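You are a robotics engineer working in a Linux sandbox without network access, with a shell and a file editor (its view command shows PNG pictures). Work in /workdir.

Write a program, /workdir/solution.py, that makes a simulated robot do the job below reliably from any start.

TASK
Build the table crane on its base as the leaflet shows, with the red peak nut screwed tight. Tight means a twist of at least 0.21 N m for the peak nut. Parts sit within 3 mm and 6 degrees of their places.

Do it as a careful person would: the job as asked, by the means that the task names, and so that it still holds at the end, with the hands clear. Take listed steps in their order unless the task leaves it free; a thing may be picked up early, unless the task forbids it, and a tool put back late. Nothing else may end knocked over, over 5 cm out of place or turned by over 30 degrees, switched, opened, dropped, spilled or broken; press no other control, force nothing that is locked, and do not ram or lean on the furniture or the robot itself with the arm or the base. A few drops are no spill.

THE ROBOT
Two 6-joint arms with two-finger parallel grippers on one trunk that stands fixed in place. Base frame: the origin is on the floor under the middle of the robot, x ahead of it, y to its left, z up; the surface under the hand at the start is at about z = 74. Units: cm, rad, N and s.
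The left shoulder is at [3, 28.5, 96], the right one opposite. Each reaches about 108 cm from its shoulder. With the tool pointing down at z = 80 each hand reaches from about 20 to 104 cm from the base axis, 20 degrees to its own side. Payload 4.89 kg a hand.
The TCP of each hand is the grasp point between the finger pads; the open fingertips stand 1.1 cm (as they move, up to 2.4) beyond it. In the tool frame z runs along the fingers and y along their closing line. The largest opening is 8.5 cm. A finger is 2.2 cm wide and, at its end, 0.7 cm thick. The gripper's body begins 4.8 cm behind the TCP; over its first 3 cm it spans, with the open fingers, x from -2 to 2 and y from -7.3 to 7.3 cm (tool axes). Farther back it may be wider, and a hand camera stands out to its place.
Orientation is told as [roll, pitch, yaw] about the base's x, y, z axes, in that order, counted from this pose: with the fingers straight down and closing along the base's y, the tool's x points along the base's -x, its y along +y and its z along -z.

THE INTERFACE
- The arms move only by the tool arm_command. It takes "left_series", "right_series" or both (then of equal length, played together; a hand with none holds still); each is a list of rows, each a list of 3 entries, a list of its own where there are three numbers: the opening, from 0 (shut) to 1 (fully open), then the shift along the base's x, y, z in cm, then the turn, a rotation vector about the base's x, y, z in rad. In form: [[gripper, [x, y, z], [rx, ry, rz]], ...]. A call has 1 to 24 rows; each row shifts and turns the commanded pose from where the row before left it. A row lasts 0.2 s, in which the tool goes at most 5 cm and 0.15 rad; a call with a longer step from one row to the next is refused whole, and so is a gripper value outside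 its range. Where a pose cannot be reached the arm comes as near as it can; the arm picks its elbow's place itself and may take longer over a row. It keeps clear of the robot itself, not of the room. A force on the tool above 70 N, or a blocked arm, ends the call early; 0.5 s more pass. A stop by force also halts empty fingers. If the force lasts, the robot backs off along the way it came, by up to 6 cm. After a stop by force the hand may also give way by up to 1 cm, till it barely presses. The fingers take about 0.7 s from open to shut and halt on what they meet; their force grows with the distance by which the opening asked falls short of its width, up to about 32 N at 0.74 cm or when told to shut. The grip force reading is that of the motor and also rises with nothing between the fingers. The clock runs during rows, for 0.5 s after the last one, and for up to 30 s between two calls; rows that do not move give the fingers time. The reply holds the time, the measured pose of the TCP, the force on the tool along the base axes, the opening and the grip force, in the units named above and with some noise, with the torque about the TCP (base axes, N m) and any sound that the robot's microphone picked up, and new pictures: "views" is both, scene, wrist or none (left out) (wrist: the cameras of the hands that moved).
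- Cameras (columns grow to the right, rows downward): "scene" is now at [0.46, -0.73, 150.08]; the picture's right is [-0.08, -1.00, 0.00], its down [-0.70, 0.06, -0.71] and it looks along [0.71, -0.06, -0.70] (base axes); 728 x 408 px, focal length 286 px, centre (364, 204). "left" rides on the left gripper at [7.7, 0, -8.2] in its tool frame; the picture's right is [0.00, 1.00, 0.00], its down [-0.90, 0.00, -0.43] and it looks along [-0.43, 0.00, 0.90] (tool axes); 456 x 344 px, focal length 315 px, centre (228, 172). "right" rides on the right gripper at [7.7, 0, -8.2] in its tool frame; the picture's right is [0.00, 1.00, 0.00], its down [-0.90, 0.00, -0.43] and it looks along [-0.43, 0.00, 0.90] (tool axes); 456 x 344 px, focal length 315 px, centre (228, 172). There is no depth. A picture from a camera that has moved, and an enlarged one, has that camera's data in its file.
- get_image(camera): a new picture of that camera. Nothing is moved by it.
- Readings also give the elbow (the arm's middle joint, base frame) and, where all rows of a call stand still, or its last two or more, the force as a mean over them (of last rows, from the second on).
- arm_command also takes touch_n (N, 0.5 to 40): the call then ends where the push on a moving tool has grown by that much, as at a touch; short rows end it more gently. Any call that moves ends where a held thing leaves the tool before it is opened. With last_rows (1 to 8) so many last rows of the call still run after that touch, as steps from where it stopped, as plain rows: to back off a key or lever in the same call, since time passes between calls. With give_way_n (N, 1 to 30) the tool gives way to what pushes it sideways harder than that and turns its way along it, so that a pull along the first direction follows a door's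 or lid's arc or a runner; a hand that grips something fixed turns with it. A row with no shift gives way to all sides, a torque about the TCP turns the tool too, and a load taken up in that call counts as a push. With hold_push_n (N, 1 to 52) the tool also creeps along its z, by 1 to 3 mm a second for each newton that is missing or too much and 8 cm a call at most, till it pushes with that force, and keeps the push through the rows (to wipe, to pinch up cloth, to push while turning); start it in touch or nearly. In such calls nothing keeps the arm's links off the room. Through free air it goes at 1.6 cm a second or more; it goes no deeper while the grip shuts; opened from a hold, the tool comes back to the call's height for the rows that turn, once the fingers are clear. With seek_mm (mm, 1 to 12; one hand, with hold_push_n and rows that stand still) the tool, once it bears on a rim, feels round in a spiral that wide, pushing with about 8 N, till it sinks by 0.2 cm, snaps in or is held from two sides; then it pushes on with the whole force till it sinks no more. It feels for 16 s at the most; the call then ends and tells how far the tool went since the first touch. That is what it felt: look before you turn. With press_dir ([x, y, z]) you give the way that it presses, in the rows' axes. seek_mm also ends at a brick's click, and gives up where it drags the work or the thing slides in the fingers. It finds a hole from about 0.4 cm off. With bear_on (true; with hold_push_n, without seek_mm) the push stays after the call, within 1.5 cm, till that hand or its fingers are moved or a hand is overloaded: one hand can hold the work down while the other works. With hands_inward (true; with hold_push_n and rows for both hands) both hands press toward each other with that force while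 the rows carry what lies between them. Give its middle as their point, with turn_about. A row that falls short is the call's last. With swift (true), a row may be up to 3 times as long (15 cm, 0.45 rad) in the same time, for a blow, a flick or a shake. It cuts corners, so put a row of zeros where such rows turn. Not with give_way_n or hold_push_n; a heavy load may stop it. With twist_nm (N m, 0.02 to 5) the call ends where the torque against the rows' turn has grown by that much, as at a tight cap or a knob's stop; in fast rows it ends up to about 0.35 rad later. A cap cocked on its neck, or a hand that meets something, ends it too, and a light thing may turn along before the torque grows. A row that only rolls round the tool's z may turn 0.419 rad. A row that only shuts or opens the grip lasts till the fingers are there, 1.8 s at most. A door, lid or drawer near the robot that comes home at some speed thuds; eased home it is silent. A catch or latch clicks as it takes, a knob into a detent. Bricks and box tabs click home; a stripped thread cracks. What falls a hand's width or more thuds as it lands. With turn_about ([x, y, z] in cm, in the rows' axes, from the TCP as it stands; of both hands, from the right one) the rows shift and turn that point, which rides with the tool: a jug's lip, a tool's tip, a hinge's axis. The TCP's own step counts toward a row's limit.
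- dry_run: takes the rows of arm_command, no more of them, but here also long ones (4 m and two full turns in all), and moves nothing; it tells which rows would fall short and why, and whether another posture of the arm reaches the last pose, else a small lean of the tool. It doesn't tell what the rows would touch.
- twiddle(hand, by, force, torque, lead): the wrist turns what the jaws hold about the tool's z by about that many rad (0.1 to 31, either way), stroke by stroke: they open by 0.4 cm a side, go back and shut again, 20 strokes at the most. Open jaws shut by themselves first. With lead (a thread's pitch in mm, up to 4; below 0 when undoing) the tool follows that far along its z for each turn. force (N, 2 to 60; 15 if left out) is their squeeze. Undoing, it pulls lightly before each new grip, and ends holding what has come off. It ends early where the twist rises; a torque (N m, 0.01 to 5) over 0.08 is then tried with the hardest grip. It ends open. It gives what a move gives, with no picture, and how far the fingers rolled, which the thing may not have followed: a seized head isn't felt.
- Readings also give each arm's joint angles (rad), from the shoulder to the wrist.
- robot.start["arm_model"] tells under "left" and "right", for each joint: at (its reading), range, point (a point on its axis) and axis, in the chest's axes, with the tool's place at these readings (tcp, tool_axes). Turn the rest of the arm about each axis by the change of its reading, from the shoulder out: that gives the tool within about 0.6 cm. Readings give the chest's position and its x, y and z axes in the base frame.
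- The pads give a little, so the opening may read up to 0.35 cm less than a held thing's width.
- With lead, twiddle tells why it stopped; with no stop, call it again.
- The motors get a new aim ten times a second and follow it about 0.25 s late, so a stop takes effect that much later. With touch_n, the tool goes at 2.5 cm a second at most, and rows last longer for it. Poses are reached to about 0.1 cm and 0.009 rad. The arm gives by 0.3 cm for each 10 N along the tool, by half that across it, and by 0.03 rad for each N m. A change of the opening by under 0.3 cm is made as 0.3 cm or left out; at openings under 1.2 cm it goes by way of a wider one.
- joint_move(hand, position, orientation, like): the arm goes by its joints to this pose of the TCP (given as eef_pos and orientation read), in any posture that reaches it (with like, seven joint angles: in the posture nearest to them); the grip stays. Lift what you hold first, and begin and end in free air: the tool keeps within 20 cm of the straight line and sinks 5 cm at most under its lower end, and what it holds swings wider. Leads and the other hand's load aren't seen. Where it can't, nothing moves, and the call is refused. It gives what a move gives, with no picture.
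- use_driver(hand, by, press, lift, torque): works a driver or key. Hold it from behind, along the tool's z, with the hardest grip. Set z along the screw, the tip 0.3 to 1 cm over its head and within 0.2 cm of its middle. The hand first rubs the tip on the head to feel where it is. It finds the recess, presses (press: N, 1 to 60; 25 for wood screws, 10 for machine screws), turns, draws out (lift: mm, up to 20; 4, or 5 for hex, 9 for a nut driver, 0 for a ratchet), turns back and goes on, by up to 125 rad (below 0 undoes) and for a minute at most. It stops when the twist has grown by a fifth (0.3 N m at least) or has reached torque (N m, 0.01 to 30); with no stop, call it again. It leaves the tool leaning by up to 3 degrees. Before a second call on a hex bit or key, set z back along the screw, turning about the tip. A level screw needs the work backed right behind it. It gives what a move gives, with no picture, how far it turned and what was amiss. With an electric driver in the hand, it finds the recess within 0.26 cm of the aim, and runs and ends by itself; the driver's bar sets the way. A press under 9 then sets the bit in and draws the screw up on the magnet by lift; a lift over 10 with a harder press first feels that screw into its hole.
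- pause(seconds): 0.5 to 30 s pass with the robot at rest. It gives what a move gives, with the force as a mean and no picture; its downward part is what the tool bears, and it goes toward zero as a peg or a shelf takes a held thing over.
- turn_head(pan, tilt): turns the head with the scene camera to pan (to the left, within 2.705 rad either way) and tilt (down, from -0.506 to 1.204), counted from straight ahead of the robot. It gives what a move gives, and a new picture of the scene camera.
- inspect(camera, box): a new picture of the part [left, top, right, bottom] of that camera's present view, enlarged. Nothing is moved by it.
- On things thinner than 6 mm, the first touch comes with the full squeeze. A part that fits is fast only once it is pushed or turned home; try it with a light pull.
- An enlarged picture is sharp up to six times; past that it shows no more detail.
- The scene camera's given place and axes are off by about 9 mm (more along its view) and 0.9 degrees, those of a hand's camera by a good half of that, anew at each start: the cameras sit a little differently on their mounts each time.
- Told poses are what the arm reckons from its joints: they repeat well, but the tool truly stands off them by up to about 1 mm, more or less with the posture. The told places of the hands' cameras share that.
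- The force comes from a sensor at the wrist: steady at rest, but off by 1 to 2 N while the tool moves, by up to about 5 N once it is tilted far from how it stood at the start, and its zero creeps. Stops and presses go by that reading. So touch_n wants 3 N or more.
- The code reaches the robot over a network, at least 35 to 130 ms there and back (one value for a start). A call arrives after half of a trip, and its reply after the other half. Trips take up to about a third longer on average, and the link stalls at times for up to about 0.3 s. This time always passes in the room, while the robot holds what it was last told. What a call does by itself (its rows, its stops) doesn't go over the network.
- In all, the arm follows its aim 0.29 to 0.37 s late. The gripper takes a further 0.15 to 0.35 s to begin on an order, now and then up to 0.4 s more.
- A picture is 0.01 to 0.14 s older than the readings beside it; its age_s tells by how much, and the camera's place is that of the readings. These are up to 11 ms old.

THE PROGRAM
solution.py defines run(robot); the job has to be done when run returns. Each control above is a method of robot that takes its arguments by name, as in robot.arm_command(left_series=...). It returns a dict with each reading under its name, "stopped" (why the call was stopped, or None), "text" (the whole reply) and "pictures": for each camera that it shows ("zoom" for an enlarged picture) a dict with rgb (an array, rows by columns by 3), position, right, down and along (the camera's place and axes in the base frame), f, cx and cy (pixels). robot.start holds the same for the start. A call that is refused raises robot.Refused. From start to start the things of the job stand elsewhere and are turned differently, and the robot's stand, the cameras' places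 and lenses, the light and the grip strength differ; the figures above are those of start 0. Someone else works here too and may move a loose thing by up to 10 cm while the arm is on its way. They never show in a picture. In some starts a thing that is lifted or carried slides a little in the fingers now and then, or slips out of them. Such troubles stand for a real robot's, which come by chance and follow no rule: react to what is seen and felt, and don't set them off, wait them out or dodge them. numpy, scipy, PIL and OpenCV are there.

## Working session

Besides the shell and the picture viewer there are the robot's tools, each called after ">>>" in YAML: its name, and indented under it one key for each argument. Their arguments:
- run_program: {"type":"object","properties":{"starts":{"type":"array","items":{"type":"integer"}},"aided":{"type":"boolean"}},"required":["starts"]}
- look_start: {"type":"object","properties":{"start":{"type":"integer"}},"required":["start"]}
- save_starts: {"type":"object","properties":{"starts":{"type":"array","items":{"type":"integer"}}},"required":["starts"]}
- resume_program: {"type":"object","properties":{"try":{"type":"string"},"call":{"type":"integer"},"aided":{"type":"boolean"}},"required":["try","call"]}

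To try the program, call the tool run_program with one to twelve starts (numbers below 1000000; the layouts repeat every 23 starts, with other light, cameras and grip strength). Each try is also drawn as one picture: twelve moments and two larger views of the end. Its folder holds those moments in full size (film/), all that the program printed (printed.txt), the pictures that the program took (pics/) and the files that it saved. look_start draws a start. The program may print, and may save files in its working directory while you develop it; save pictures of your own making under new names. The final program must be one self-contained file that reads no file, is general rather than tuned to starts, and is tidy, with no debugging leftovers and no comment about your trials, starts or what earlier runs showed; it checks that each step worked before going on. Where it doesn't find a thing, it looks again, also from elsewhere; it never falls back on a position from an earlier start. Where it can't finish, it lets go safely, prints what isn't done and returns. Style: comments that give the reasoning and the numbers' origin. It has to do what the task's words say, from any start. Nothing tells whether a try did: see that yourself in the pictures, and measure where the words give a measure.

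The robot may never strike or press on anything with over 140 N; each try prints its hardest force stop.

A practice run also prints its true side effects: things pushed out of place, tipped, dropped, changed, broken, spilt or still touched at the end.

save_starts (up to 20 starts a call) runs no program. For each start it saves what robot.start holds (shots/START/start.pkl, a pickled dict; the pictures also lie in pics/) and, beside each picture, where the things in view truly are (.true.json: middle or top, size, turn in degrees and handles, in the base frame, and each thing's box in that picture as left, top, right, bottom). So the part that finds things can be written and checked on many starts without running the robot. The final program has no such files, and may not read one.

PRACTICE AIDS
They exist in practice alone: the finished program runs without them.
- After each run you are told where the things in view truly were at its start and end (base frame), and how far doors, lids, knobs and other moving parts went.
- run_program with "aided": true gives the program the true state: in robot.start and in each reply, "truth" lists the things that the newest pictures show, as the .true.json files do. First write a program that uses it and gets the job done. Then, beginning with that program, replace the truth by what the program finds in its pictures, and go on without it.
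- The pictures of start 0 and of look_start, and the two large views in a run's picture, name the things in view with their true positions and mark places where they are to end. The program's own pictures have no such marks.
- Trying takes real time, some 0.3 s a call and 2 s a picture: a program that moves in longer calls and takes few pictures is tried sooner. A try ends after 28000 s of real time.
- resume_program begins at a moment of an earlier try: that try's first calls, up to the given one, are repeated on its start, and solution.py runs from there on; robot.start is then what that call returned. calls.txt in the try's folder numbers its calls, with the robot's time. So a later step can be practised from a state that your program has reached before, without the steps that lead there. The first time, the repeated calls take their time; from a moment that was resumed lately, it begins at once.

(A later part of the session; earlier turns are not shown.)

```bash
cd /workdir && cat src/g_view.py src/h_search.py
```

```text
# ------------------------------------------------------------------- seeing

COLOURS = ['table', 'orange', 'red', 'yellow', 'blue', 'stone', 'white', 'paper', 'dark', 'black']
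TABLE_COLOUR = np.array([.75, 1, .89], np.float32)    # the table's green in white light


def ramp(x, zero, one):
    return np.clip((x - zero) / (one - zero), 0, 1)


def table_colour(image):
    """The table's colour in a picture, or None.  Warm or cold light moves red against blue, but not green against both."""
    r, g, b = np.log(image[::3, ::3] + 1).transpose(2, 0, 1)
    table = (np.abs(2 * g - r - b - .42) < .17) & (np.abs(b - r - .2) < .35) & (g > 4.1)
    return np.median(image[::3, ::3][table], 0) if table.mean() > .06 else None


def sort_colours(image):
    """For each of COLOURS, how much each pixel looks like it.  The image is scaled to the table's colour.

    The limits lie midway between the colours that the parts show in sun and shade.
    """
    red, green, blue = image.transpose(2, 0, 1)
    light, tint = image.mean(2), 2 * green - red - blue
    r, g, b = np.log(image + .06).transpose(2, 0, 1)
    # The table's tint is 0.36; grey sides pick up a third of that from it.
    grey = ramp(tint, .23, .15) * ramp(np.abs(r - b), .6, .35)
    window = ramp(b - r, .3, .5) * ramp(light, .4, .3) * ramp(b - g, .3, .15)
    return {'table': ramp(tint, .17, .25) * ramp(np.abs(r - b + .17), .35, .25),
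            'orange': ramp(r - b, .4, .9) * ramp(r - g, .25, .45) * ramp(r - g, 1.15, .9),
            'red': ramp(r - g, .5, .9) * ramp(g - b, .55, .3),
            'yellow': ramp(g - b, .45, .9) * ramp(r - g, .5, .35),
            'blue': ramp(b - g, .15, .35) * ramp(b - r, .4, .8),
            'stone': grey * ramp(light, .12, .25) * ramp(light, 1.45, 1.25),
            'white': np.maximum(grey * (.8 * ramp(light, .25, .45) + .2 * ramp(light, 1.05, 1.2)), .8 * window),
            'paper': grey * ramp(light, .9, 1.1),
            'dark': grey * ramp(light, .1, .2) * ramp(light, .95, .75),
            'black': ramp(light, .45, .3) * ramp(np.abs(r - b), 1, .7)}


def entry(planes, origin, rays):
    """How far along each ray a convex hull begins; inf for a miss."""
    rate = rays @ planes[:, :3].T + 1e-12
    at = -(planes[:, :3] @ origin + planes[:, 3]) / rate
    near, far = np.where(rate < 0, at, 0).max(-1), np.where(rate > 0, at, np.inf).min(-1)
    return np.where(near < far, near, np.inf)


class View:
    """What a hand's camera sees with the tool at a pose; a picture is added once the hand is there."""

    def __init__(self, hand, tool, gap):
        self.hand, self.tool, self.gap = hand, tool, gap
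        self.f, self.centre, self.size = hand.lens

    def expose(self, rgb):
        image = cv2.GaussianBlur(rgb.astype(np.float32), (0, 0), .8)
        seen = table_colour(image)
        if seen is not None:
            self.hand.white = seen / TABLE_COLOUR
        self.image = image / self.hand.white
        self.colours = sort_colours(self.image)
        return self

    @property
    def camera(self):
        return self.tool @ self.hand.mount

    def project(self, points):
        """Pixels and depths of points."""
        local = apply(inverse(self.camera), points)
        depth = np.maximum(local[..., 2], .1)
        return self.centre + self.f * local[..., :2] / depth[..., None], depth

    def frames(self, point):
        return (np.abs(self.project(point[None])[0] - self.centre) < self.size / 2).all()

    def rays(self, pixels):
        """Directions through pixels, each 1 cm of depth long."""
        return np.concatenate([(pixels - self.centre) / self.f, np.ones_like(pixels[..., :1])], -1) @ self.camera[:3, :3].T


class Sight:
    """What a view has to offer past the fingers and the things that are known already."""

    def __init__(self, view, things):
        self.view = view
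        # Drawn at half size: the depth of the nearest known surface, and the number of its colour.
        half = view.size // 2
        depth, paint = np.full(half[::-1], 999, np.float32), np.zeros(half[::-1], np.uint8)
        balls = np.vstack([pad_balls(view.gap), gripper_balls(view.gap) + [0, 0, 0, .25]])
        pixels, far = view.project(apply(view.tool, balls[:, :3]))
        for i in np.argsort(-far):
            if far[i] > 4:
                radius = int(view.f * balls[i, 3] / far[i] / 2 + 1)
                cv2.circle(depth, tuple(int(x) for x in pixels[i] / 2), radius, far[i] - balls[i, 3], -1)
        for thing in things:
            eye = apply(inverse(thing.pose), view.camera[None, :3, 3])[0]
            for planes, corners, colour in thing.shape.hulls:
                pixels = view.project(apply(thing.pose, corners))[0] / 2
                (u0, v0), (u1, v1) = np.clip([pixels.min(0), pixels.max(0) + 2], 0, half).astype(int)
                if u1 > u0 and v1 > v0:
                    rays = view.rays(2 * np.dstack(np.meshgrid(np.arange(u0, u1), np.arange(v0, v1))) + .5)
                    found = entry(planes, eye, rays @ thing.pose[:3, :3])
                    nearer = found < depth[v0:v1, u0:u1]
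                    depth[v0:v1, u0:u1][nearer] = found[nearer]
                    paint[v0:v1, u0:u1][nearer] = COLOURS.index(colour) if colour in COLOURS else 0
        # Widened by 3 pixels, so that a known thing's own rim isn't taken for something else.
        depth, paint = (cv2.resize(a, tuple(view.size), interpolation=cv2.INTER_NEAREST) for a in (depth, paint))
        self.front = cv2.erode(depth, np.ones((7, 7), np.uint8))
        self.paint = np.where(paint > 0, paint, cv2.dilate(paint, np.ones((7, 7), np.uint8)))
        self.maps = {}

    def evidence(self, colour, pixels, depth):
        """How much the pixels look like a new thing of this colour, and whether it could be seen there at that depth."""
        if colour not in self.maps:
            colours, own = self.view.colours, COLOURS.index(colour)
            explained = np.choose(self.paint, [np.float32(0)] + [colours[c] for c in COLOURS[1:]])
            self.maps[colour] = colours[colour] * (1 - explained), np.where((self.paint == own) & (own > 0), 0, self.front)
        likeness, front = self.maps[colour]
        return sample(likeness, pixels), sample(front, pixels, cv2.INTER_NEAREST) > depth


def sample(image, pixels, how=cv2.INTER_LINEAR):
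    """Values of an image at rows x columns of pixel positions; 0 outside it."""
    pixels = np.clip(pixels, -9, 9999).astype(np.float32)
    return cv2.remap(image, pixels[..., 0], pixels[..., 1], how)


class Marks:
    """The points on a part's edges that a view would show with the part at T."""

    def __init__(self, sight, shape, T):
        self.view = view = sight.view
        edges, eye = shape.edges, apply(inverse(T), view.camera[None, :3, 3])[0]
        to_eye = unit(eye - edges[:, :3])
        facing = np.c_[(to_eye * edges[:, 6:9]).sum(1), (to_eye * edges[:, 9:12]).sum(1)]
        # An edge shows where it is on the outline, or is sharp and has both its faces in view.
        edges = edges[((facing[:, 0] > 0) != (facing[:, 1] > 0)) | (edges[:, 12] > 0) & (facing.min(1) > .08)]
        for planes, _, _ in shape.hulls:
            edges = edges[entry(planes + [0, 0, 0, .02], eye, edges[:, :3] - eye) > 1]
        pixels, depth = view.project(apply(T, edges[:, :3]))
        free = (np.abs(pixels - view.centre) < view.size / 2 - 4).all(1) & (depth > 3)
        free[free] = sight.front[tuple(pixels[free].astype(int).T[::-1])] > depth[free] - .5
        self.shown = edges[free, 13].sum() / (edges[:, 13].sum() + 1e-9)
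        edges, self.pixels, self.depths = edges[free], pixels[free], depth[free]
        self.points = edges[:, :3]
        along = (view.project(apply(T, edges[:, :3] + .01 * edges[:, 3:6]))[0] - self.pixels) / .01
        self.lengths = edges[:, 13] * np.linalg.norm(along, axis=1)
        self.normals = unit(along)[:, ::-1] * [-1, 1]

    def match(self, reach):
        """Pairs each point with an edge in the picture, up to about reach (cm) away."""
        view, pixels, along = self.view, self.pixels, self.normals[:, ::-1] * [1, -1]
        self.spots, self.blur = pixels, 1.
        self.strength = self.offsets = np.zeros(len(pixels))
        if not len(pixels):
            return self
        span = reach * view.f / np.median(self.depths)
        self.blur = max(.3 * span, .6)
        steps = np.arange(-math.ceil(span) - 3, math.ceil(span) + 4)
        across = pixels[:, None] + steps[:, None] * self.normals[:, None]
        profile = sum(sample(view.image, across + k * along[:, None]) for k in (-1.5, 0, 1.5)) / 3
        slope = np.linalg.norm(profile[:, 2:] - profile[:, :-2], axis=2) / 2
        before, here, after, steps = slope[:, :-2], slope[:, 1:-1], slope[:, 2:], steps[2:-2]
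        merit = ((here >= before) & (here > after)) * np.sqrt(here) * np.exp(-.5 * (steps / (.6 * span + .5)) ** 2)
        best = np.arange(len(pixels)), merit.argmax(1)
        bend = np.minimum(before[best] - 2 * here[best] + after[best], -1e-9)
        self.offsets = steps[best[1]] + np.clip(.5 * (before[best] - after[best]) / bend, -.5, .5)
        self.spots = pixels + self.offsets[:, None] * self.normals
        # Grain makes slopes of up to 0.02 a pixel; a clear edge has 0.07.
        self.strength = ramp(here[best], .02, .07) * (merit[best] > 0)
        return self

    @property
    def weights(self):
        """About every 4 pixels of edge count as one measurement."""
        return self.strength * self.lengths / 4

    def misses(self, T):
        return ((self.view.project(apply(T, self.points))[0] - self.spots) * self.normals).sum(1) / self.blur


def settle(misses, weights, x, doubt, rounds=3):
    """Robust least squares for x, which is expected within doubt of zero."""
    for _ in range(rounds):
        r = misses(x)
        J = np.array([misses(x + 1e-5 * e) - r for e in np.eye(len(x))]) / 1e-5
        w = weights / (1 + r ** 2) ** 2
        x = x - np.linalg.solve(J * w @ J.T + np.diag(doubt ** -2.), J @ (w * r) + x / doubt ** 2)
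    return x


def nudged(T, x, about, axes=np.eye(3)):
    """T shifted by x[:3] and turned by x[3:] about a point; both are told in the given axes."""
    return shifted(turned_about(T, about, turn(axes @ x[3:])), axes @ x[:3])


def fit(shape, T, sights, doubt, reaches=(.5, .3, .15, .1), axes=np.eye(3)):
    """The pose near T at which a part's edges match the views best.  doubt: how far it may shift and turn."""
    x, about = np.zeros(6), apply(T, shape.middle[None])[0]
    for reach in reaches:
        marks = [Marks(sight, shape, nudged(T, x, about, axes)).match(reach) for sight in sights]

        def misses(y):
            moved = nudged(T, y, about, axes)
            return np.concatenate([m.misses(moved) for m in marks])
        x = settle(misses, np.concatenate([m.weights for m in marks]), x, np.asarray(doubt, float))
    return nudged(T, x, about, axes)


# ---------------------------------------------------------------- searching

RESTING = np.array([1, 1, .05, .02, .02, .3])    # how far a part on a known floor may shift and turn in a fit
LEANING = np.array([1, 1, 1, .3, .3, .3])
IN_HAND = np.array([.3, .1, .3, .02, .15, .02])    # the same for a held part, in the tool's axes
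GOOD = .5      # a true pose scores 0.6 to 0.95
ABSENT = .36   # an empty place scores less than this
# The table as far as the arms reach, in cells of 0.5 cm.
CELLS = np.dstack(np.meshgrid(np.arange(35, 125, .5), np.arange(-80, 80, .5), indexing='ij'))


def leanings(shape):
    """Like a part's rests, but for 60 evenly spread directions that may point down."""
    k = np.arange(60) + .5
    z, angle = 1 - k / 30, k * math.pi * (3 - math.sqrt(5))
    downs = np.c_[np.sqrt(1 - z ** 2) * np.cos(angle), np.sqrt(1 - z ** 2) * np.sin(angle), z]
    # Turns that leave the part the same make many of them one; of a round part only the slope matters.
    azimuth = np.arctan2(downs[:, 1], downs[:, 0]) % (2 * math.pi)
    downs = turn(np.outer(np.arange(15, 180, 15) * DEG, [0, 1, 0])) @ UP if shape.round else downs[azimuth < 2 * math.pi / len(shape.alike)]
    return [pose((shape.corners @ down).max() * UP, swing(down, -UP)) for down in downs]


def at_height(cells, z):
    return np.dstack([cells, np.full(cells.shape[:2], z)])


def stencils(shape, outlines, size, band):
    """For each colour of a part: where a picture should show it, and a band round that where it shouldn't."""
    colours = list(dict.fromkeys(['any'] + [colour for _, colour in shape.pieces]))
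    label = np.zeros(size[::-1], np.uint8)
    for (_, colour), pixels in zip(shape.pieces, outlines):
        hull = cv2.convexHull((16 * pixels).astype(np.int32))
        cv2.fillConvexPoly(label, hull, colours.index(colour) + 1, shift=4)
    for number, colour in enumerate(colours[1:], 2):
        inside = label == number
        near = cv2.dilate(inside.view(np.uint8), np.ones((2 * band + 1,) * 2, np.uint8)) > 0
        yield colour, inside, near & ~inside & (label != 1)


def judge(shape, T, sights, expected=False):
    """How well the views bear out a part at T (0 to 1), and how many whole views of it that rests on.

    Its edges have to show, and its colour has to stand out from what is round it.  A part that is expected there,
    in the hand or on the crane, often has its like behind it, so it only has to show its colour.
    """
    sums, edges, seen = {}, np.zeros(2), 0.
    for sight in sights:
        view = sight.view
        marks = Marks(sight, shape, T).match(.1)
        if marks.shown < .1:
            continue
        seen += marks.shown
        edges += marks.lengths @ (marks.strength * ramp(np.abs(marks.offsets), 2, 1)), marks.lengths.sum()
        outlines = [view.project(apply(T, corners))[0] for corners, _ in shape.pieces]
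        depth = view.project(apply(T, shape.middle[None]))[1][0]
        band = max(2, round(.35 * view.f / max(depth, 5)))
        low, high = np.clip([np.vstack(outlines).min(0) - band, np.vstack(outlines).max(0) + band + 2], 0, view.size).astype(int)
        pixels = np.dstack(np.meshgrid(np.arange(low[0], high[0]), np.arange(low[1], high[1])))
        for colour, *areas in stencils(shape, [o - low for o in outlines], high - low, band):
            likeness, shown = sight.evidence(colour, pixels, depth - .5)
            if expected:
                likeness, shown = sample(view.colours[colour], pixels) * areas[0], sample(sight.front, pixels) > depth - .5
            sums[colour] = sums.get(colour, 0) + np.array([[likeness[a & shown].sum(), (a & shown).sum()] for a in areas])
    contrasts = [np.subtract(*(s[:, 0] / (s[:, 1] + 1))) for s in sums.values() if s[0, 1] > 15]
    if not contrasts:
        return 0., 0.
    return math.sqrt(max(np.mean(contrasts), 0) * edges[0] / (edges[1] + 1)), seen


def slid_poses(shape, T, sight, count=5):
    """Poses to which a held part may have slid from T, by a sweep over all that the pads allow: those with most edges in place."""
    view, axes = sight.view, sight.view.tool[:3, :3]
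    du, dv = (cv2.Sobel(view.image, -1, k, 1 - k, scale=1 / 8) for k in (1, 0))
    # For 8 directions: where an edge runs across that direction, widened to half a step of the sweep.
    maps = [ramp(np.linalg.norm(math.cos(a) * du + math.sin(a) * dv, axis=2), .02, .07) for a in np.arange(8) * math.pi / 8]
    maps = np.vstack([cv2.GaussianBlur(cv2.dilate(m, np.ones((3, 3))), (0, 0), 1.5) for m in maps])
    shifts = grid(np.arange(-1, 1.01, .1), (0,), np.arange(-.8, 1.51, .1))
    pivot, found = apply(view.tool, [[0, 0, 1.5]])[0], []
    for angle in np.arange(-42, 43, 3) * DEG:
        turned = nudged(T, np.array([0, 0, 0, 0, angle, 0]), pivot, axes)
        marks = Marks(sight, shape, turned)
        if len(marks.points):
            pixels = np.clip(view.project(apply(turned, marks.points) + (shifts @ axes.T)[:, None])[0], 0, view.size - 1)
            pixels[..., 1] += np.round(np.arctan2(*marks.normals.T[::-1]) * 8 / math.pi) % 8 * view.size[1]
            scores = sample(maps, pixels) @ marks.lengths / marks.lengths.sum()
            found.append((scores.max(), shifted(turned, axes @ shifts[scores.argmax()])))
    return [T for _, T in sorted(found, key=first)[-count:]]


def find_in_hand(shape, T, view):
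    """The score and pose of a held part that was at T.  Slides are rare, so a far one has to score better than a near one."""
    sights, axes = [Sight(view, [])], view.tool[:3, :3]
    poses = [fit(shape, start, sights, IN_HAND, (.25, .15, .08), axes) for start in [T] + slid_poses(shape, T, sights[0])]
    scores = [judge(shape, P, sights, True)[0] for P in poses]
    k = np.argmax([score - .03 * apart(P, T)[0] - .1 * apart(P, T)[1] for score, P in zip(scores, poses)])
    return scores[k], poses[k]


def vote(sights, colour, z):
    """For each cell at height z: its mean likeness to a colour over the views that show it."""
    total, count = 0, 0
    for sight in sights:
        likeness, shown = sight.evidence(colour, *sight.view.project(at_height(CELLS, z)))
        total, count = total + likeness * shown, count + shown
    return (total / np.maximum(count, 1)).astype(np.float32)


def table_top(sights, z):
    """The cells that the views show to be on the table: those within the outline of its green."""
    green = cv2.erode((vote(sights, 'table', z) > .6).view(np.uint8), np.ones((5, 5), np.uint8))
    top = np.zeros_like(green)
    if green.any():
        cv2.fillConvexPoly(top, cv2.convexHull(cv2.findNonZero(green)), 1)
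    return top > 0


def patches(shape, sights, floor, area):
    """Middles of the patches of a part's colour that no known thing explains, the strongest first."""
    width = min(.25 * shape.radius, 1.5)
    votes = cv2.GaussianBlur(vote(sights, shape.colour, floor + 1.2) * area, (0, 0), width / .5)
    while votes.max() > .3:
        peak = CELLS[np.unravel_index(votes.argmax(), votes.shape)]
        near = np.linalg.norm(CELLS - peak, axis=2) < shape.radius
        # The mean of the joined cells is nearer to the part's middle than the peak is.
        labels = cv2.connectedComponents(((votes > .4 * votes.max()) & near).view(np.uint8))[1]
        joined = labels == labels.flat[votes.argmax()]
        yield CELLS[joined].mean(0)
        votes[joined | (np.linalg.norm(CELLS - peak, axis=2) < 3 * width)] = 0


def rough_poses(shape, sights, spot, floor, rests, count):
    """Tries a part at every yaw and place round a spot, against views redrawn as seen from above.  Gives the best poses."""
    scale, z = np.clip(22 / shape.radius, 3, 8), floor + 1.2
    span = 2 * math.pi / len(shape.alike) if len(rests) == 1 and lean(rests[0]) < .1 else 2 * math.pi
    yaws = np.linspace(0, span, math.ceil(span / min(.7 / shape.radius, .2)), endpoint=False)
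    poses = lying(shape, np.array(rests)[:, None], yaws, np.r_[spot, floor]).reshape(-1, 4, 4)
    play = int(max(.6 * shape.radius, 1.5) * scale)
    scores = np.zeros((len(poses), 2 * play + 1, 2 * play + 1), np.float32)
    for sight in sights:
        eye = sight.view.camera[:3, 3]
        outlines = []
        for corners, _ in shape.pieces:
            rays = apply(poses, corners) - eye
            outlines.append((eye[:2] + rays[..., :2] * (z - eye[2]) / rays[..., 2:] - spot) * scale)
        half = int(max(np.abs(o).max() for o in outlines)) + 4
        steps = np.arange(-half - play, half + play + 1) / scale
        pixels, depth = sight.view.project(at_height(spot + np.dstack(np.meshgrid(steps, steps)), z))
        windows = {}
        for k in range(len(poses)):
            for colour, inside, band in stencils(shape, [o[k] + half for o in outlines], (2 * half + 1,) * 2, 3):
                if colour not in windows:
                    likeness, shown = sight.evidence(colour, pixels, depth)
                    windows[colour] = (likeness - .5) * shown
                weights = inside / (inside.sum() + 20) - band / (band.sum() + 20)
                scores[k] += cv2.matchTemplate(windows[colour], weights.astype(np.float32), cv2.TM_CCORR)
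    best = scores.max((1, 2)).reshape(len(rests), -1)
    peaks = np.flatnonzero((best >= np.roll(best, 1, 1)) & (best >= np.roll(best, -1, 1)) & (best > max(.7 * best.max(), 0)))
    found = []
    for k in peaks[np.argsort(-best.flat[peaks])]:
        row, column = np.unravel_index(scores[k].argmax(), scores[k].shape)
        T = shifted(poses[k], np.array([column - play, row - play, 0]) / scale)
        if len(found) < count and all(apart(shape.likest(T, other), other)[1] > .25 for other in found):
            found.append(T)
    return found


def best_sights(sights, point, count=3):
    """The views that show a point freely, steeply and from near."""
    merits = []
    for sight in sights:
        pixels, depth = sight.view.project(point + grid((-2, 0, 2), (-2, 0, 2), (0,))[None])
        steep = unit(sight.view.camera[:3, 3] - point)[2]
        shown = (sample(sight.front, pixels, cv2.INTER_NEAREST) > depth - 1).mean()
        merits.append(shown ** 2 * steep / math.sqrt(depth.mean()) * (steep > .45) * (shown > .3) * (depth.min() > 9))
    return [sights[i] for i in np.argsort(merits)[::-1][:count] if merits[i] > 0]


def search(shape, sights, floor, area, rests, doubt=RESTING, count=4):
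    """For each patch of a part's colour within an area: the best pose for the part there and its score."""
    for spot in itertools.islice(patches(shape, sights, floor, area), 10):
        chosen = best_sights(sights, np.r_[spot, floor + 1.2])
        poses = [fit(shape, T, chosen, doubt) for T in rough_poses(shape, chosen, spot, floor, rests, count)] if chosen else []
        verdicts = [judge(shape, T, chosen) for T in poses]
        if poses:
            k = np.argmax([score * min(seen / .5, 1) for score, seen in verdicts])
            yield verdicts[k][0] * min(verdicts[k][1] / .5, 1), poses[k]


def find_leaflet(sights, z):
    """The pose of the leaflet's foot, or None: the nearest straight edge of white that is far longer than any grey part."""
    paper = (vote(sights, 'paper', z) > .5).view(np.uint8)
    starts = CELLS[1:][paper[1:] > paper[:-1]]
    lines = []
    for angle in np.arange(-30, 31) * DEG:
        depth = starts @ [math.cos(angle), math.sin(angle)]
        lines += [starts[np.abs(depth - d) < .6] for d in np.unique((2 * depth).round()) / 2]
    lines = [points for points in lines if len(np.unique(points[:, 1])) > 44]
    if not lines:
        return None
    nearest = min(points[:, 0].mean() for points in lines)
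    points = max((points for points in lines if points[:, 0].mean() < nearest + 1.5), key=len)
    slope, offset = np.polyfit(points[:, 1], points[:, 0], 1)
    y = np.percentile(points[:, 1], [5, 95]).mean()
    return pose([offset + slope * y - .25, y, z], turn(-math.atan(slope) * UP) @ turn([0, 16 * DEG, 0]))
```

```bash
cd /workdir && cat src/i_watch.py
```

```text
# ------------------------------------------------------- moving and watching

# Tool poses for a survey by the left hand, as (x, y, z, inward tilt); the right hand's are their mirror images.
# From 33 cm up each picture covers 55 x 40 cm of the table, and together they cover all that the hands reach.
SURVEY = [(64, 36, 34, 12 * DEG), (80, 36, 32, 0), (76, 6, 32, 0), (64, 6, 34, 12 * DEG)]


class Watcher:
    """Moves the hands, one at a time, and keeps the picture of the world up to date."""

    def __init__(self, world, hands):
        self.world, self.hands = world, hands
        self.active = hands[0]

    def go(self, hand, T, gap=None, lift=0.):
        """Moves a hand to T on a free way, which begins straight up by lift.  The other hand goes to its rest first."""
        for other in self.hands:
            if other is not hand and apart(other.tool, other.rest)[0] > 3:
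                self.travel(other, other.rest)
        # The fingers open on the way, if they have room for that from its start.
        if gap and self.world.hand_room(hand.arm, hand.tool[None], gap, self.world.things)[0] > .5:
            hand.opening = gap / FULL_GAP
        self.travel(hand, T, lift)
        if gap and hand.opening != gap / FULL_GAP:
            hand.set_gap(gap)

    def travel(self, hand, T, lift=0.):
        world, things, load = self.world, self.world.others(hand.holds), hand.load
        # A part that is taken off a pin or out of a hole has to come up all the way first.
        while hand.holds and 0 < lift < 6 and world.room(apply(shifted(hand.tool, lift * UP), load[:, :3])[None], load[:, 3], things)[0] < 0:
            lift += 1
        start = shifted(hand.tool, lift * UP)
        legs = find_way(world, hand.arm, start, T, max(hand.gap, hand.opening * FULL_GAP), things, load)
        if legs is None:
            raise Trouble('the %s hand has no free way' % hand.side)
        self.active = hand
        stopped = hand.follow([line(hand.tool, start)] * (lift > 0) + legs)
        if stopped or apart(hand.tool, T)[0] > 1:
            raise Trouble('the %s hand was held up on its way: %s' % (hand.side, stopped))

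    def look_at(self, hand, point, distance, *stances):
        """Views of a point from a distance.  Each stance is a wrist roll and an outward tilt; the hand comes as near to it as it can."""
        world, arm, views = self.world, hand.arm, []
        leans = [(0, 0)] + list(itertools.product(np.array([15, 30, 45]) * DEG, np.arange(8) * 45 * DEG))
        leans = [(math.sin(t) * math.cos(a), math.sin(t) * math.sin(a), -math.cos(t)) for t, a in leans]
        z, rolls = np.repeat(leans, 13, 0), np.tile(np.linspace(-2.7, 2.7, 13), len(leans))
        tools = arm.tools(point - 10 * z, z, rolls)
        # A little above the picture's middle the fingers hide nothing.
        tools[:, :3, 3] = point - tools[:, :3, :3] @ apply(hand.mount, distance * unit([[0, -.08, 1]]))[0]
        tools = tools[(arm.spare(tools) > 1) & (tools[:, 2, 3] > world.table + LOOSE_HEIGHT + 4)]
        tools = tools[world.hand_room(arm, tools, FULL_GAP, world.things) > 2] if len(tools) else tools
        for roll, tilt in stances if len(tools) else ():
            wanted = math.sin(tilt) * unit((point - arm.root) * [1, 1, 0]) - math.cos(tilt) * UP
            wanted = arm.tools(point[None], wanted[None], np.array([roll]))[0]
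            self.go(hand, min(tools, key=lambda T: apart(T, wanted)[1]), FULL_GAP)
            views.append(hand.look())
        return views

    def survey(self, hand, yaw=0.):
        """Views of a hand's half of the table."""
        views = []
        for x, y, z, tilt in SURVEY:
            at = [x, y if hand.side == 'left' else -y, self.world.table + z]
            T = pose(at, turn([0, tilt, 0]) @ turn(yaw * UP) @ FINGERS_DOWN)
            if self.world.hand_room(hand.arm, T[None], FULL_GAP, self.world.things)[0] > 2:
                self.go(hand, T, FULL_GAP)
                views.append(hand.look())
        return views

    def vantage(self, hand, T, gap, thing, point, heights):
        """A tool pose near T, raised by one of the heights, from which a thing's edges round a point show well."""
        world = self.world
        shifts = grid((-6, -3, 0, 3, 6), (-6, -3, 0, 3, 6), heights)
        shifts = shifts[np.argsort(np.linalg.norm(shifts - heights[0] * UP, axis=1), kind='stable')]
        tools = shifted(T, shifts)
        tools = tools[hand.arm.spare(tools) > LEAST_SPARE]
        if len(tools):
            tools = tools[world.hand_room(hand.arm, tools, gap, world.others(hand.holds), hand.load) > .8]
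        best, most = shifted(T, min(heights[0], LIFT) * UP), -1
        for rank, tool in enumerate(tools[:25]):
            held = [Thing(hand.holds.shape, tool @ inverse(hand.grip))] if hand.holds else []
            marks = Marks(Sight(View(hand, tool, gap), world.others(thing, hand.holds) + held), thing.shape, thing.pose)
            # Edges count by their length and nearness to the point, and have to run both ways in the picture.
            weights = marks.lengths / (1 + (np.linalg.norm(apply(thing.pose, marks.points) - point, axis=1) / 5) ** 4)
            merit = min(np.linalg.eigvalsh(marks.normals.T * weights @ marks.normals)[0] / 90, 1) - .015 * rank
            if merit > most:
                best, most = tool, merit
            if most > .985 - .015 * rank:
                break
        return best

    def sights(self, views, *apart_from):
        return [Sight(view, self.world.others(*apart_from)) for view in views]

    def nearer_first(self, point):
        """The hands in the order in which they are asked to look at a point.  Changing hands takes time."""
        return sorted(self.hands, key=lambda hand: length(hand.arm.root - point) - 25 * (hand is self.active))

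    def get_bearings(self, yaw):
        """Surveys the table with the hands turned by yaw, calibrates the cameras on the base and finds the parts."""
        world = self.world
        world.things = []
        views = [view for hand in self.hands for view in self.survey(hand, yaw)]
        self.place_leaflet(views)
        for view in views[::-1]:
            self.locate('base', [view], GOOD + .1, 0)
        if not world.all('base'):
            raise Trouble('the base is nowhere to be seen')
        base = world.all('base')[0]
        seen_at = {hand: self.calibrate(hand, base, views) for hand in self.hands[::-1]}
        one, other = seen_at.values()
        if apart(one, other)[0] > .7:
            raise Changed('the hands see the base at different places')
        # Each arm's told poses are off by about 1 mm; the mean of the two is taken as true.
        base.pose = pose((one + other)[:3, 3] / 2, one[:3, :3])
        world.table = base.pose[2, 3]
        for hand in self.hands:
            hand.offset = base.pose[:3, 3] - seen_at[hand][:3, 3]
            hand.tool = shifted(hand.tool, hand.offset)
        for view in views:
            view.tool = shifted(view.tool, view.hand.offset)
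        # Only the stripe tells the front from the back, and a single view may have had it hidden.
        sights = self.sights(views, base)
        base.pose = max((base.pose, base.pose @ spin(math.pi)), key=lambda T: judge(base.shape, T, sights)[0])
        world.crane = [base]
        self.place_leaflet(views)
        for name in self.missing() + ['stand']:
            self.locate(name, views, GOOD + .1, 0)
        # Parts are set down at least 8 cm from the table's edge.
        inner = cv2.erode(table_top(self.sights(views), world.table).view(np.uint8), np.ones((33, 33), np.uint8))
        world.spots = CELLS[::4, ::4][(inner[::4, ::4] > 0) & (np.abs(CELLS[::4, ::4] - [70, 0]) < [21, 45]).all(2)]

    def place_leaflet(self, views):
        world = self.world
        T = find_leaflet([Sight(view, []) for view in views], world.table)
        if T is not None:
            world.things = world.others(*world.all('leaflet')) + [Thing(world.kit['leaflet'], T)]

    def calibrate(self, hand, base, views):
        """Finds how a camera truly sits on its hand, from new views of the base.  Gives the base's pose as this hand sees it."""
        told, start, sights, poses = hand.mount, upright(base.pose), [], []
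        near = np.linalg.norm(CELLS - base.middle[:2], axis=2) < 9
        # Rolled and tilted views tell the camera's shift from its turn, and both from the table's height.
        for distance, *stance in ((30, 0, 0), (24, 1.5, 0), (24, 0, .6), (24, -1.5, 0), (34, .8, .3), (34, -.8, .3)):
            for view in self.look_at(hand, base.middle, distance, stance) if len(sights) < 4 else ():
                views.append(view)
                sight = Sight(view, [])
                score, T = max(search(base.shape, [sight], start[2, 3], near, base.shape.rests), key=first, default=(0, None))
                if score > GOOD:
                    T = min(T, T @ spin(math.pi), key=lambda T: apart(T, start)[1])
                    sights.append(sight)
                    poses.append(fit(base.shape, T, [sight], [1, 1, 1, .02, .02, .1]))

        def adopt(y):
            hand.mount = told @ pose(y[:3], turn(y[3:6]))
            return nudged(start, np.r_[y[6:9], 0, 0, y[9]], start[:3, 3])

        def misses(y):
            T = adopt(y)
            return np.concatenate([m.misses(T) for m in marks])

        if len(sights) >= 3:
            # The mount is told to within about 0.5 cm and 0.5 degrees.
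            x, doubt = np.zeros(10), np.array([.7, .7, .7, .015, .015, .015, 2, 2, 1, .1])
            # First each view's edges are matched by its own fit, then by the one that all share.
            for blurs in ((20, 4, 1), (.6,), (.6,), (.6,)):
                marks = [Marks(sight, base.shape, T).match(.12) for sight, T in zip(sights, poses)]
                for blur in blurs:
                    for m in marks:
                        m.blur = blur
                    x = settle(misses, np.concatenate([m.weights for m in marks]) * blur ** 2, x, doubt)
                poses = [adopt(x)] * len(sights)
            scores = [max(judge(base.shape, T, [sight])[0] for T in (poses[0], poses[0] @ spin(math.pi))) for sight in sights]
            note('calibrated', hand.side, x, scores)
            if sum(score > GOOD + .1 for score in scores) >= 3:
                return poses[0]
        hand.mount = told
        raise Trouble("the %s hand's views of the base do not agree" % hand.side)

    def refit(self, thing, views):
        """Brings a loose thing's pose up to date.  Gives whether the views show it there, or None if they don't show enough."""
        sights = self.sights(views, thing)
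        if judge(thing.shape, thing.pose, sights)[1] < .3:
            return None
        on_table = thing.resting and apply(thing.pose, thing.shape.corners)[:, 2].min() < self.world.table + .5
        for reaches, least in (((.3, .15, .1), GOOD), ((1, .7, .5, .3, .15, .1), GOOD + .1)):
            T = fit(thing.shape, thing.pose, sights, RESTING if thing.resting else LEANING / 8, reaches)
            score = judge(thing.shape, T, sights, not on_table)[0]
            note('refit', thing.shape.name, score, apart(T, thing.pose))
            if score > least:
                self.world.shift(thing, T)
                return True
        return False

    def check_built(self, part, sights):
        """Brings the pose of a part of the crane up to date.  Gives whether the views show it there, or None if they leave it open."""
        world, name = self.world, part.shape.name
        level = world.foreseen(pose(world.table * UP))[world.crane.index(part)].pose[2, 3]
        # A seated part's height is known, and only the jib may hang a little askew.
        start = part.pose if name in ('jib', 'nut') else upright(part.pose, level)
        tilt = {'base': .002, 'jib': .02}.get(name, .006)
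        doubt = [.5, .5, .1 if name == 'nut' else .03, tilt, tilt, .1]
        poses = [fit(part.shape, start, sights, doubt, (.3, .15, .1))]
        if judge(part.shape, poses[0], sights, True)[0] < GOOD + .2:
            poses.append(fit(part.shape, start, sights, doubt, (1, .6, .3, .15, .1)))
        (score, seen), T = max(((judge(part.shape, T, sights, True), T) for T in poses), key=first)
        change = inverse(part.pose) @ T
        note('built', name, score, seen, change[:3, 3], turn_vector(change[:3, :3]) / DEG)
        if score > GOOD and seen > .2:
            world.shift(part, T)
            return True
        return False if score < ABSENT and seen > .4 else None

    def audit(self):
        """Looks at the crane from two sides.  A part that isn't in its place, and all after it, no longer count as built."""
        world, base = self.world, self.world.crane[0]
        point = np.r_[base.middle[:2], max(part.middle[2] for part in world.crane[:JIB + 1])]
        views = self.look_at(self.nearer_first(point)[0], point, 30, (.5, .25), (-.5, .25))
        if not self.check_built(base, self.sights(views, base)):
            self.find_base()
        # The lower slabs are hidden under the upper ones.
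        for number, part in enumerate(world.crane):
            if number > 2 * (len(world.crane) > 3) and self.check_built(part, self.sights(views, part)) is False:
                world.crane, world.things = world.crane[:number], world.others(part)
                raise Changed('the %s is no longer in its place' % part.shape.name)

    def find_base(self):
        """Looks for the base round where it was; it stands loose, so it may have been moved with all that is on it."""
        world, base = self.world, self.world.crane[0]
        views = self.look_at(self.nearer_first(base.middle)[0], base.middle, 42, (0, 0), (1.3, 0), (-1.3, 0))
        if self.check_built(base, self.sights(views, base)):
            return
        start, near = base.pose, np.linalg.norm(CELLS - base.middle[:2], axis=2) < 18
        found = []
        for _, T in search(base.shape, self.sights(views, *world.crane), world.table, near, base.shape.rests):
            for P in (T, T @ spin(math.pi)):
                world.shift(base, upright(P, world.table))
                found.append((judge(base.shape, base.pose, self.sights(views, base), True)[0], base.pose))
        score, T = max(found, key=first, default=(0, None))
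        world.shift(base, T if score > GOOD else start)
        if not self.check_built(base, self.sights(views, base)):
            raise Stuck('the base is nowhere to be seen')

    def strike_missing(self, views, *apart_from):
        """Forgets the loose things that the views should show and don't.  Gives whether there were any."""
        world, gone = self.world, []
        for thing in world.loose():
            if thing not in apart_from and any(view.frames(thing.middle) for view in views):
                score, seen = judge(thing.shape, thing.pose, self.sights(views, thing))
                if seen > .7 and score < GOOD and not self.refit(thing, views):
                    note('gone', thing.shape.name, thing.middle, score, seen)
                    gone.append(thing)
        world.things = world.others(*gone)
        return bool(gone)

    def missing(self):
        return [name for name in self.world.kit if name != 'stand' and len(self.world.all(name)) < COUNTS[name]]

    def floors(self):
        """Heights on the crane at which a fallen part may have come to rest, each with its cells."""
        for part in self.world.crane[:JIB + 1]:
            if part.shape.name != 'mast' or part is self.world.crane[-1]:
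                top = max(part.shape.prisms, key=lambda prism: prism[3] * prism[4])
                local = apply(inverse(part.pose), at_height(CELLS, 0))[..., :2] - top[:2]
                yield part.pose[2, 3] + top[2] + top[5], (np.abs(local) < top[3:5] + 1).all(2)

    def candidates(self, shape, sights, tumbled):
        """Scores and poses for a missing part, the likeliest places first."""
        world = self.world
        area = table_top(sights, world.table)
        for leaflet in world.all('leaflet'):
            area &= np.abs(apply(inverse(leaflet.pose), at_height(CELLS, world.table)) - [20, 0, 0])[..., :2].max(2) > 20
        rests = [shape.rests[:1], shape.rests, leanings(shape)][tumbled]
        for floor, cells in [(world.table, area)] + (list(self.floors()) if tumbled else []):
            for score, T in search(shape, sights, floor, cells, rests, LEANING if tumbled > 1 else RESTING):
                # Holes and sockets aren't modelled, so a part may seem to reach into the crane.
                thing = Thing(shape, T)
                if world.part_room(thing, world.others(*world.crane)) > -.45 and world.part_room(thing, world.crane) > -.45 - .4 * tumbled:
                    yield score, T, tumbled < 2
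        # It may also have fallen into its place, or part of the way.
        if tumbled and world.step and world.step.name == shape.name:
            for height in np.arange(0, world.step.depth, .7):
                T = fit(shape, shifted(world.place, height * UP), sights, LEANING / 3)
                score, seen = judge(shape, T, sights, True)
                yield score * min(seen, 1) - .1 * (shape.name == 'slab'), T, False

    def locate(self, name, views, least, tumbled):
        """Adds the parts of a kind that the views show with at least that score and that aren't known yet.

        tumbled: 0 if they lie as they usually do, 1 if in any of their rests, 2 if maybe even leaning on something.
        """
        world, shape = self.world, self.world.kit[name]
        while len(world.all(name)) < COUNTS[name]:
            best = (least, None, None)
            for found in self.candidates(shape, self.sights(views), tumbled):
                best = max(best, found, key=first)
                if best[0] > max(least, .78):
                    break
            if best[1] is None:
                break
            world.things.append(Thing(shape, *best[1:]))
            note('found', name, best[0], world.things[-1].middle, lean(best[1]) / DEG, tumbled)

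    def look_round(self, point):
        """Looks what has changed round a point; while parts are missing, from more sides and all over the table."""
        world, views, hands = self.world, [], self.nearer_first(point)
        under = np.r_[point[:2], world.table + 1]

        def rounds():
            place = world.place[:3, 3] if world.step else world.crane[JIB].middle
            over_place = point[2] > place[2] > world.table + 5 and length(point - place) < 12
            yield (self.look_at(hands[0], place, 24, (.8, .2), (-.8, .2)) if over_place else []) \
                + self.look_at(hands[0], under, 36, (0, 0), (1.6, 0))
            yield self.look_at(hands[0], under, 28, (-1.6, 0), (0, .6))
            for hand in hands:
                yield self.survey(hand)
            for hand in hands[::-1]:
                yield self.look_at(hand, world.crane[0].middle, 30, (-1.6, 0), (1.6, 0), (2.7, 0)) + self.look_at(hand, place, 24, (0, .3))

        for more in rounds():
            views += more
            self.strike_missing(views)
            for tumbled, least in ((0, .75), (1, .7), (2, .65)):
                for name in self.missing():
                    self.locate(name, views, least, tumbled)
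            if not self.missing():
                return
        for tumbled, name in itertools.product((1, 2), self.missing()):
            self.locate(name, views, GOOD, tumbled)
```

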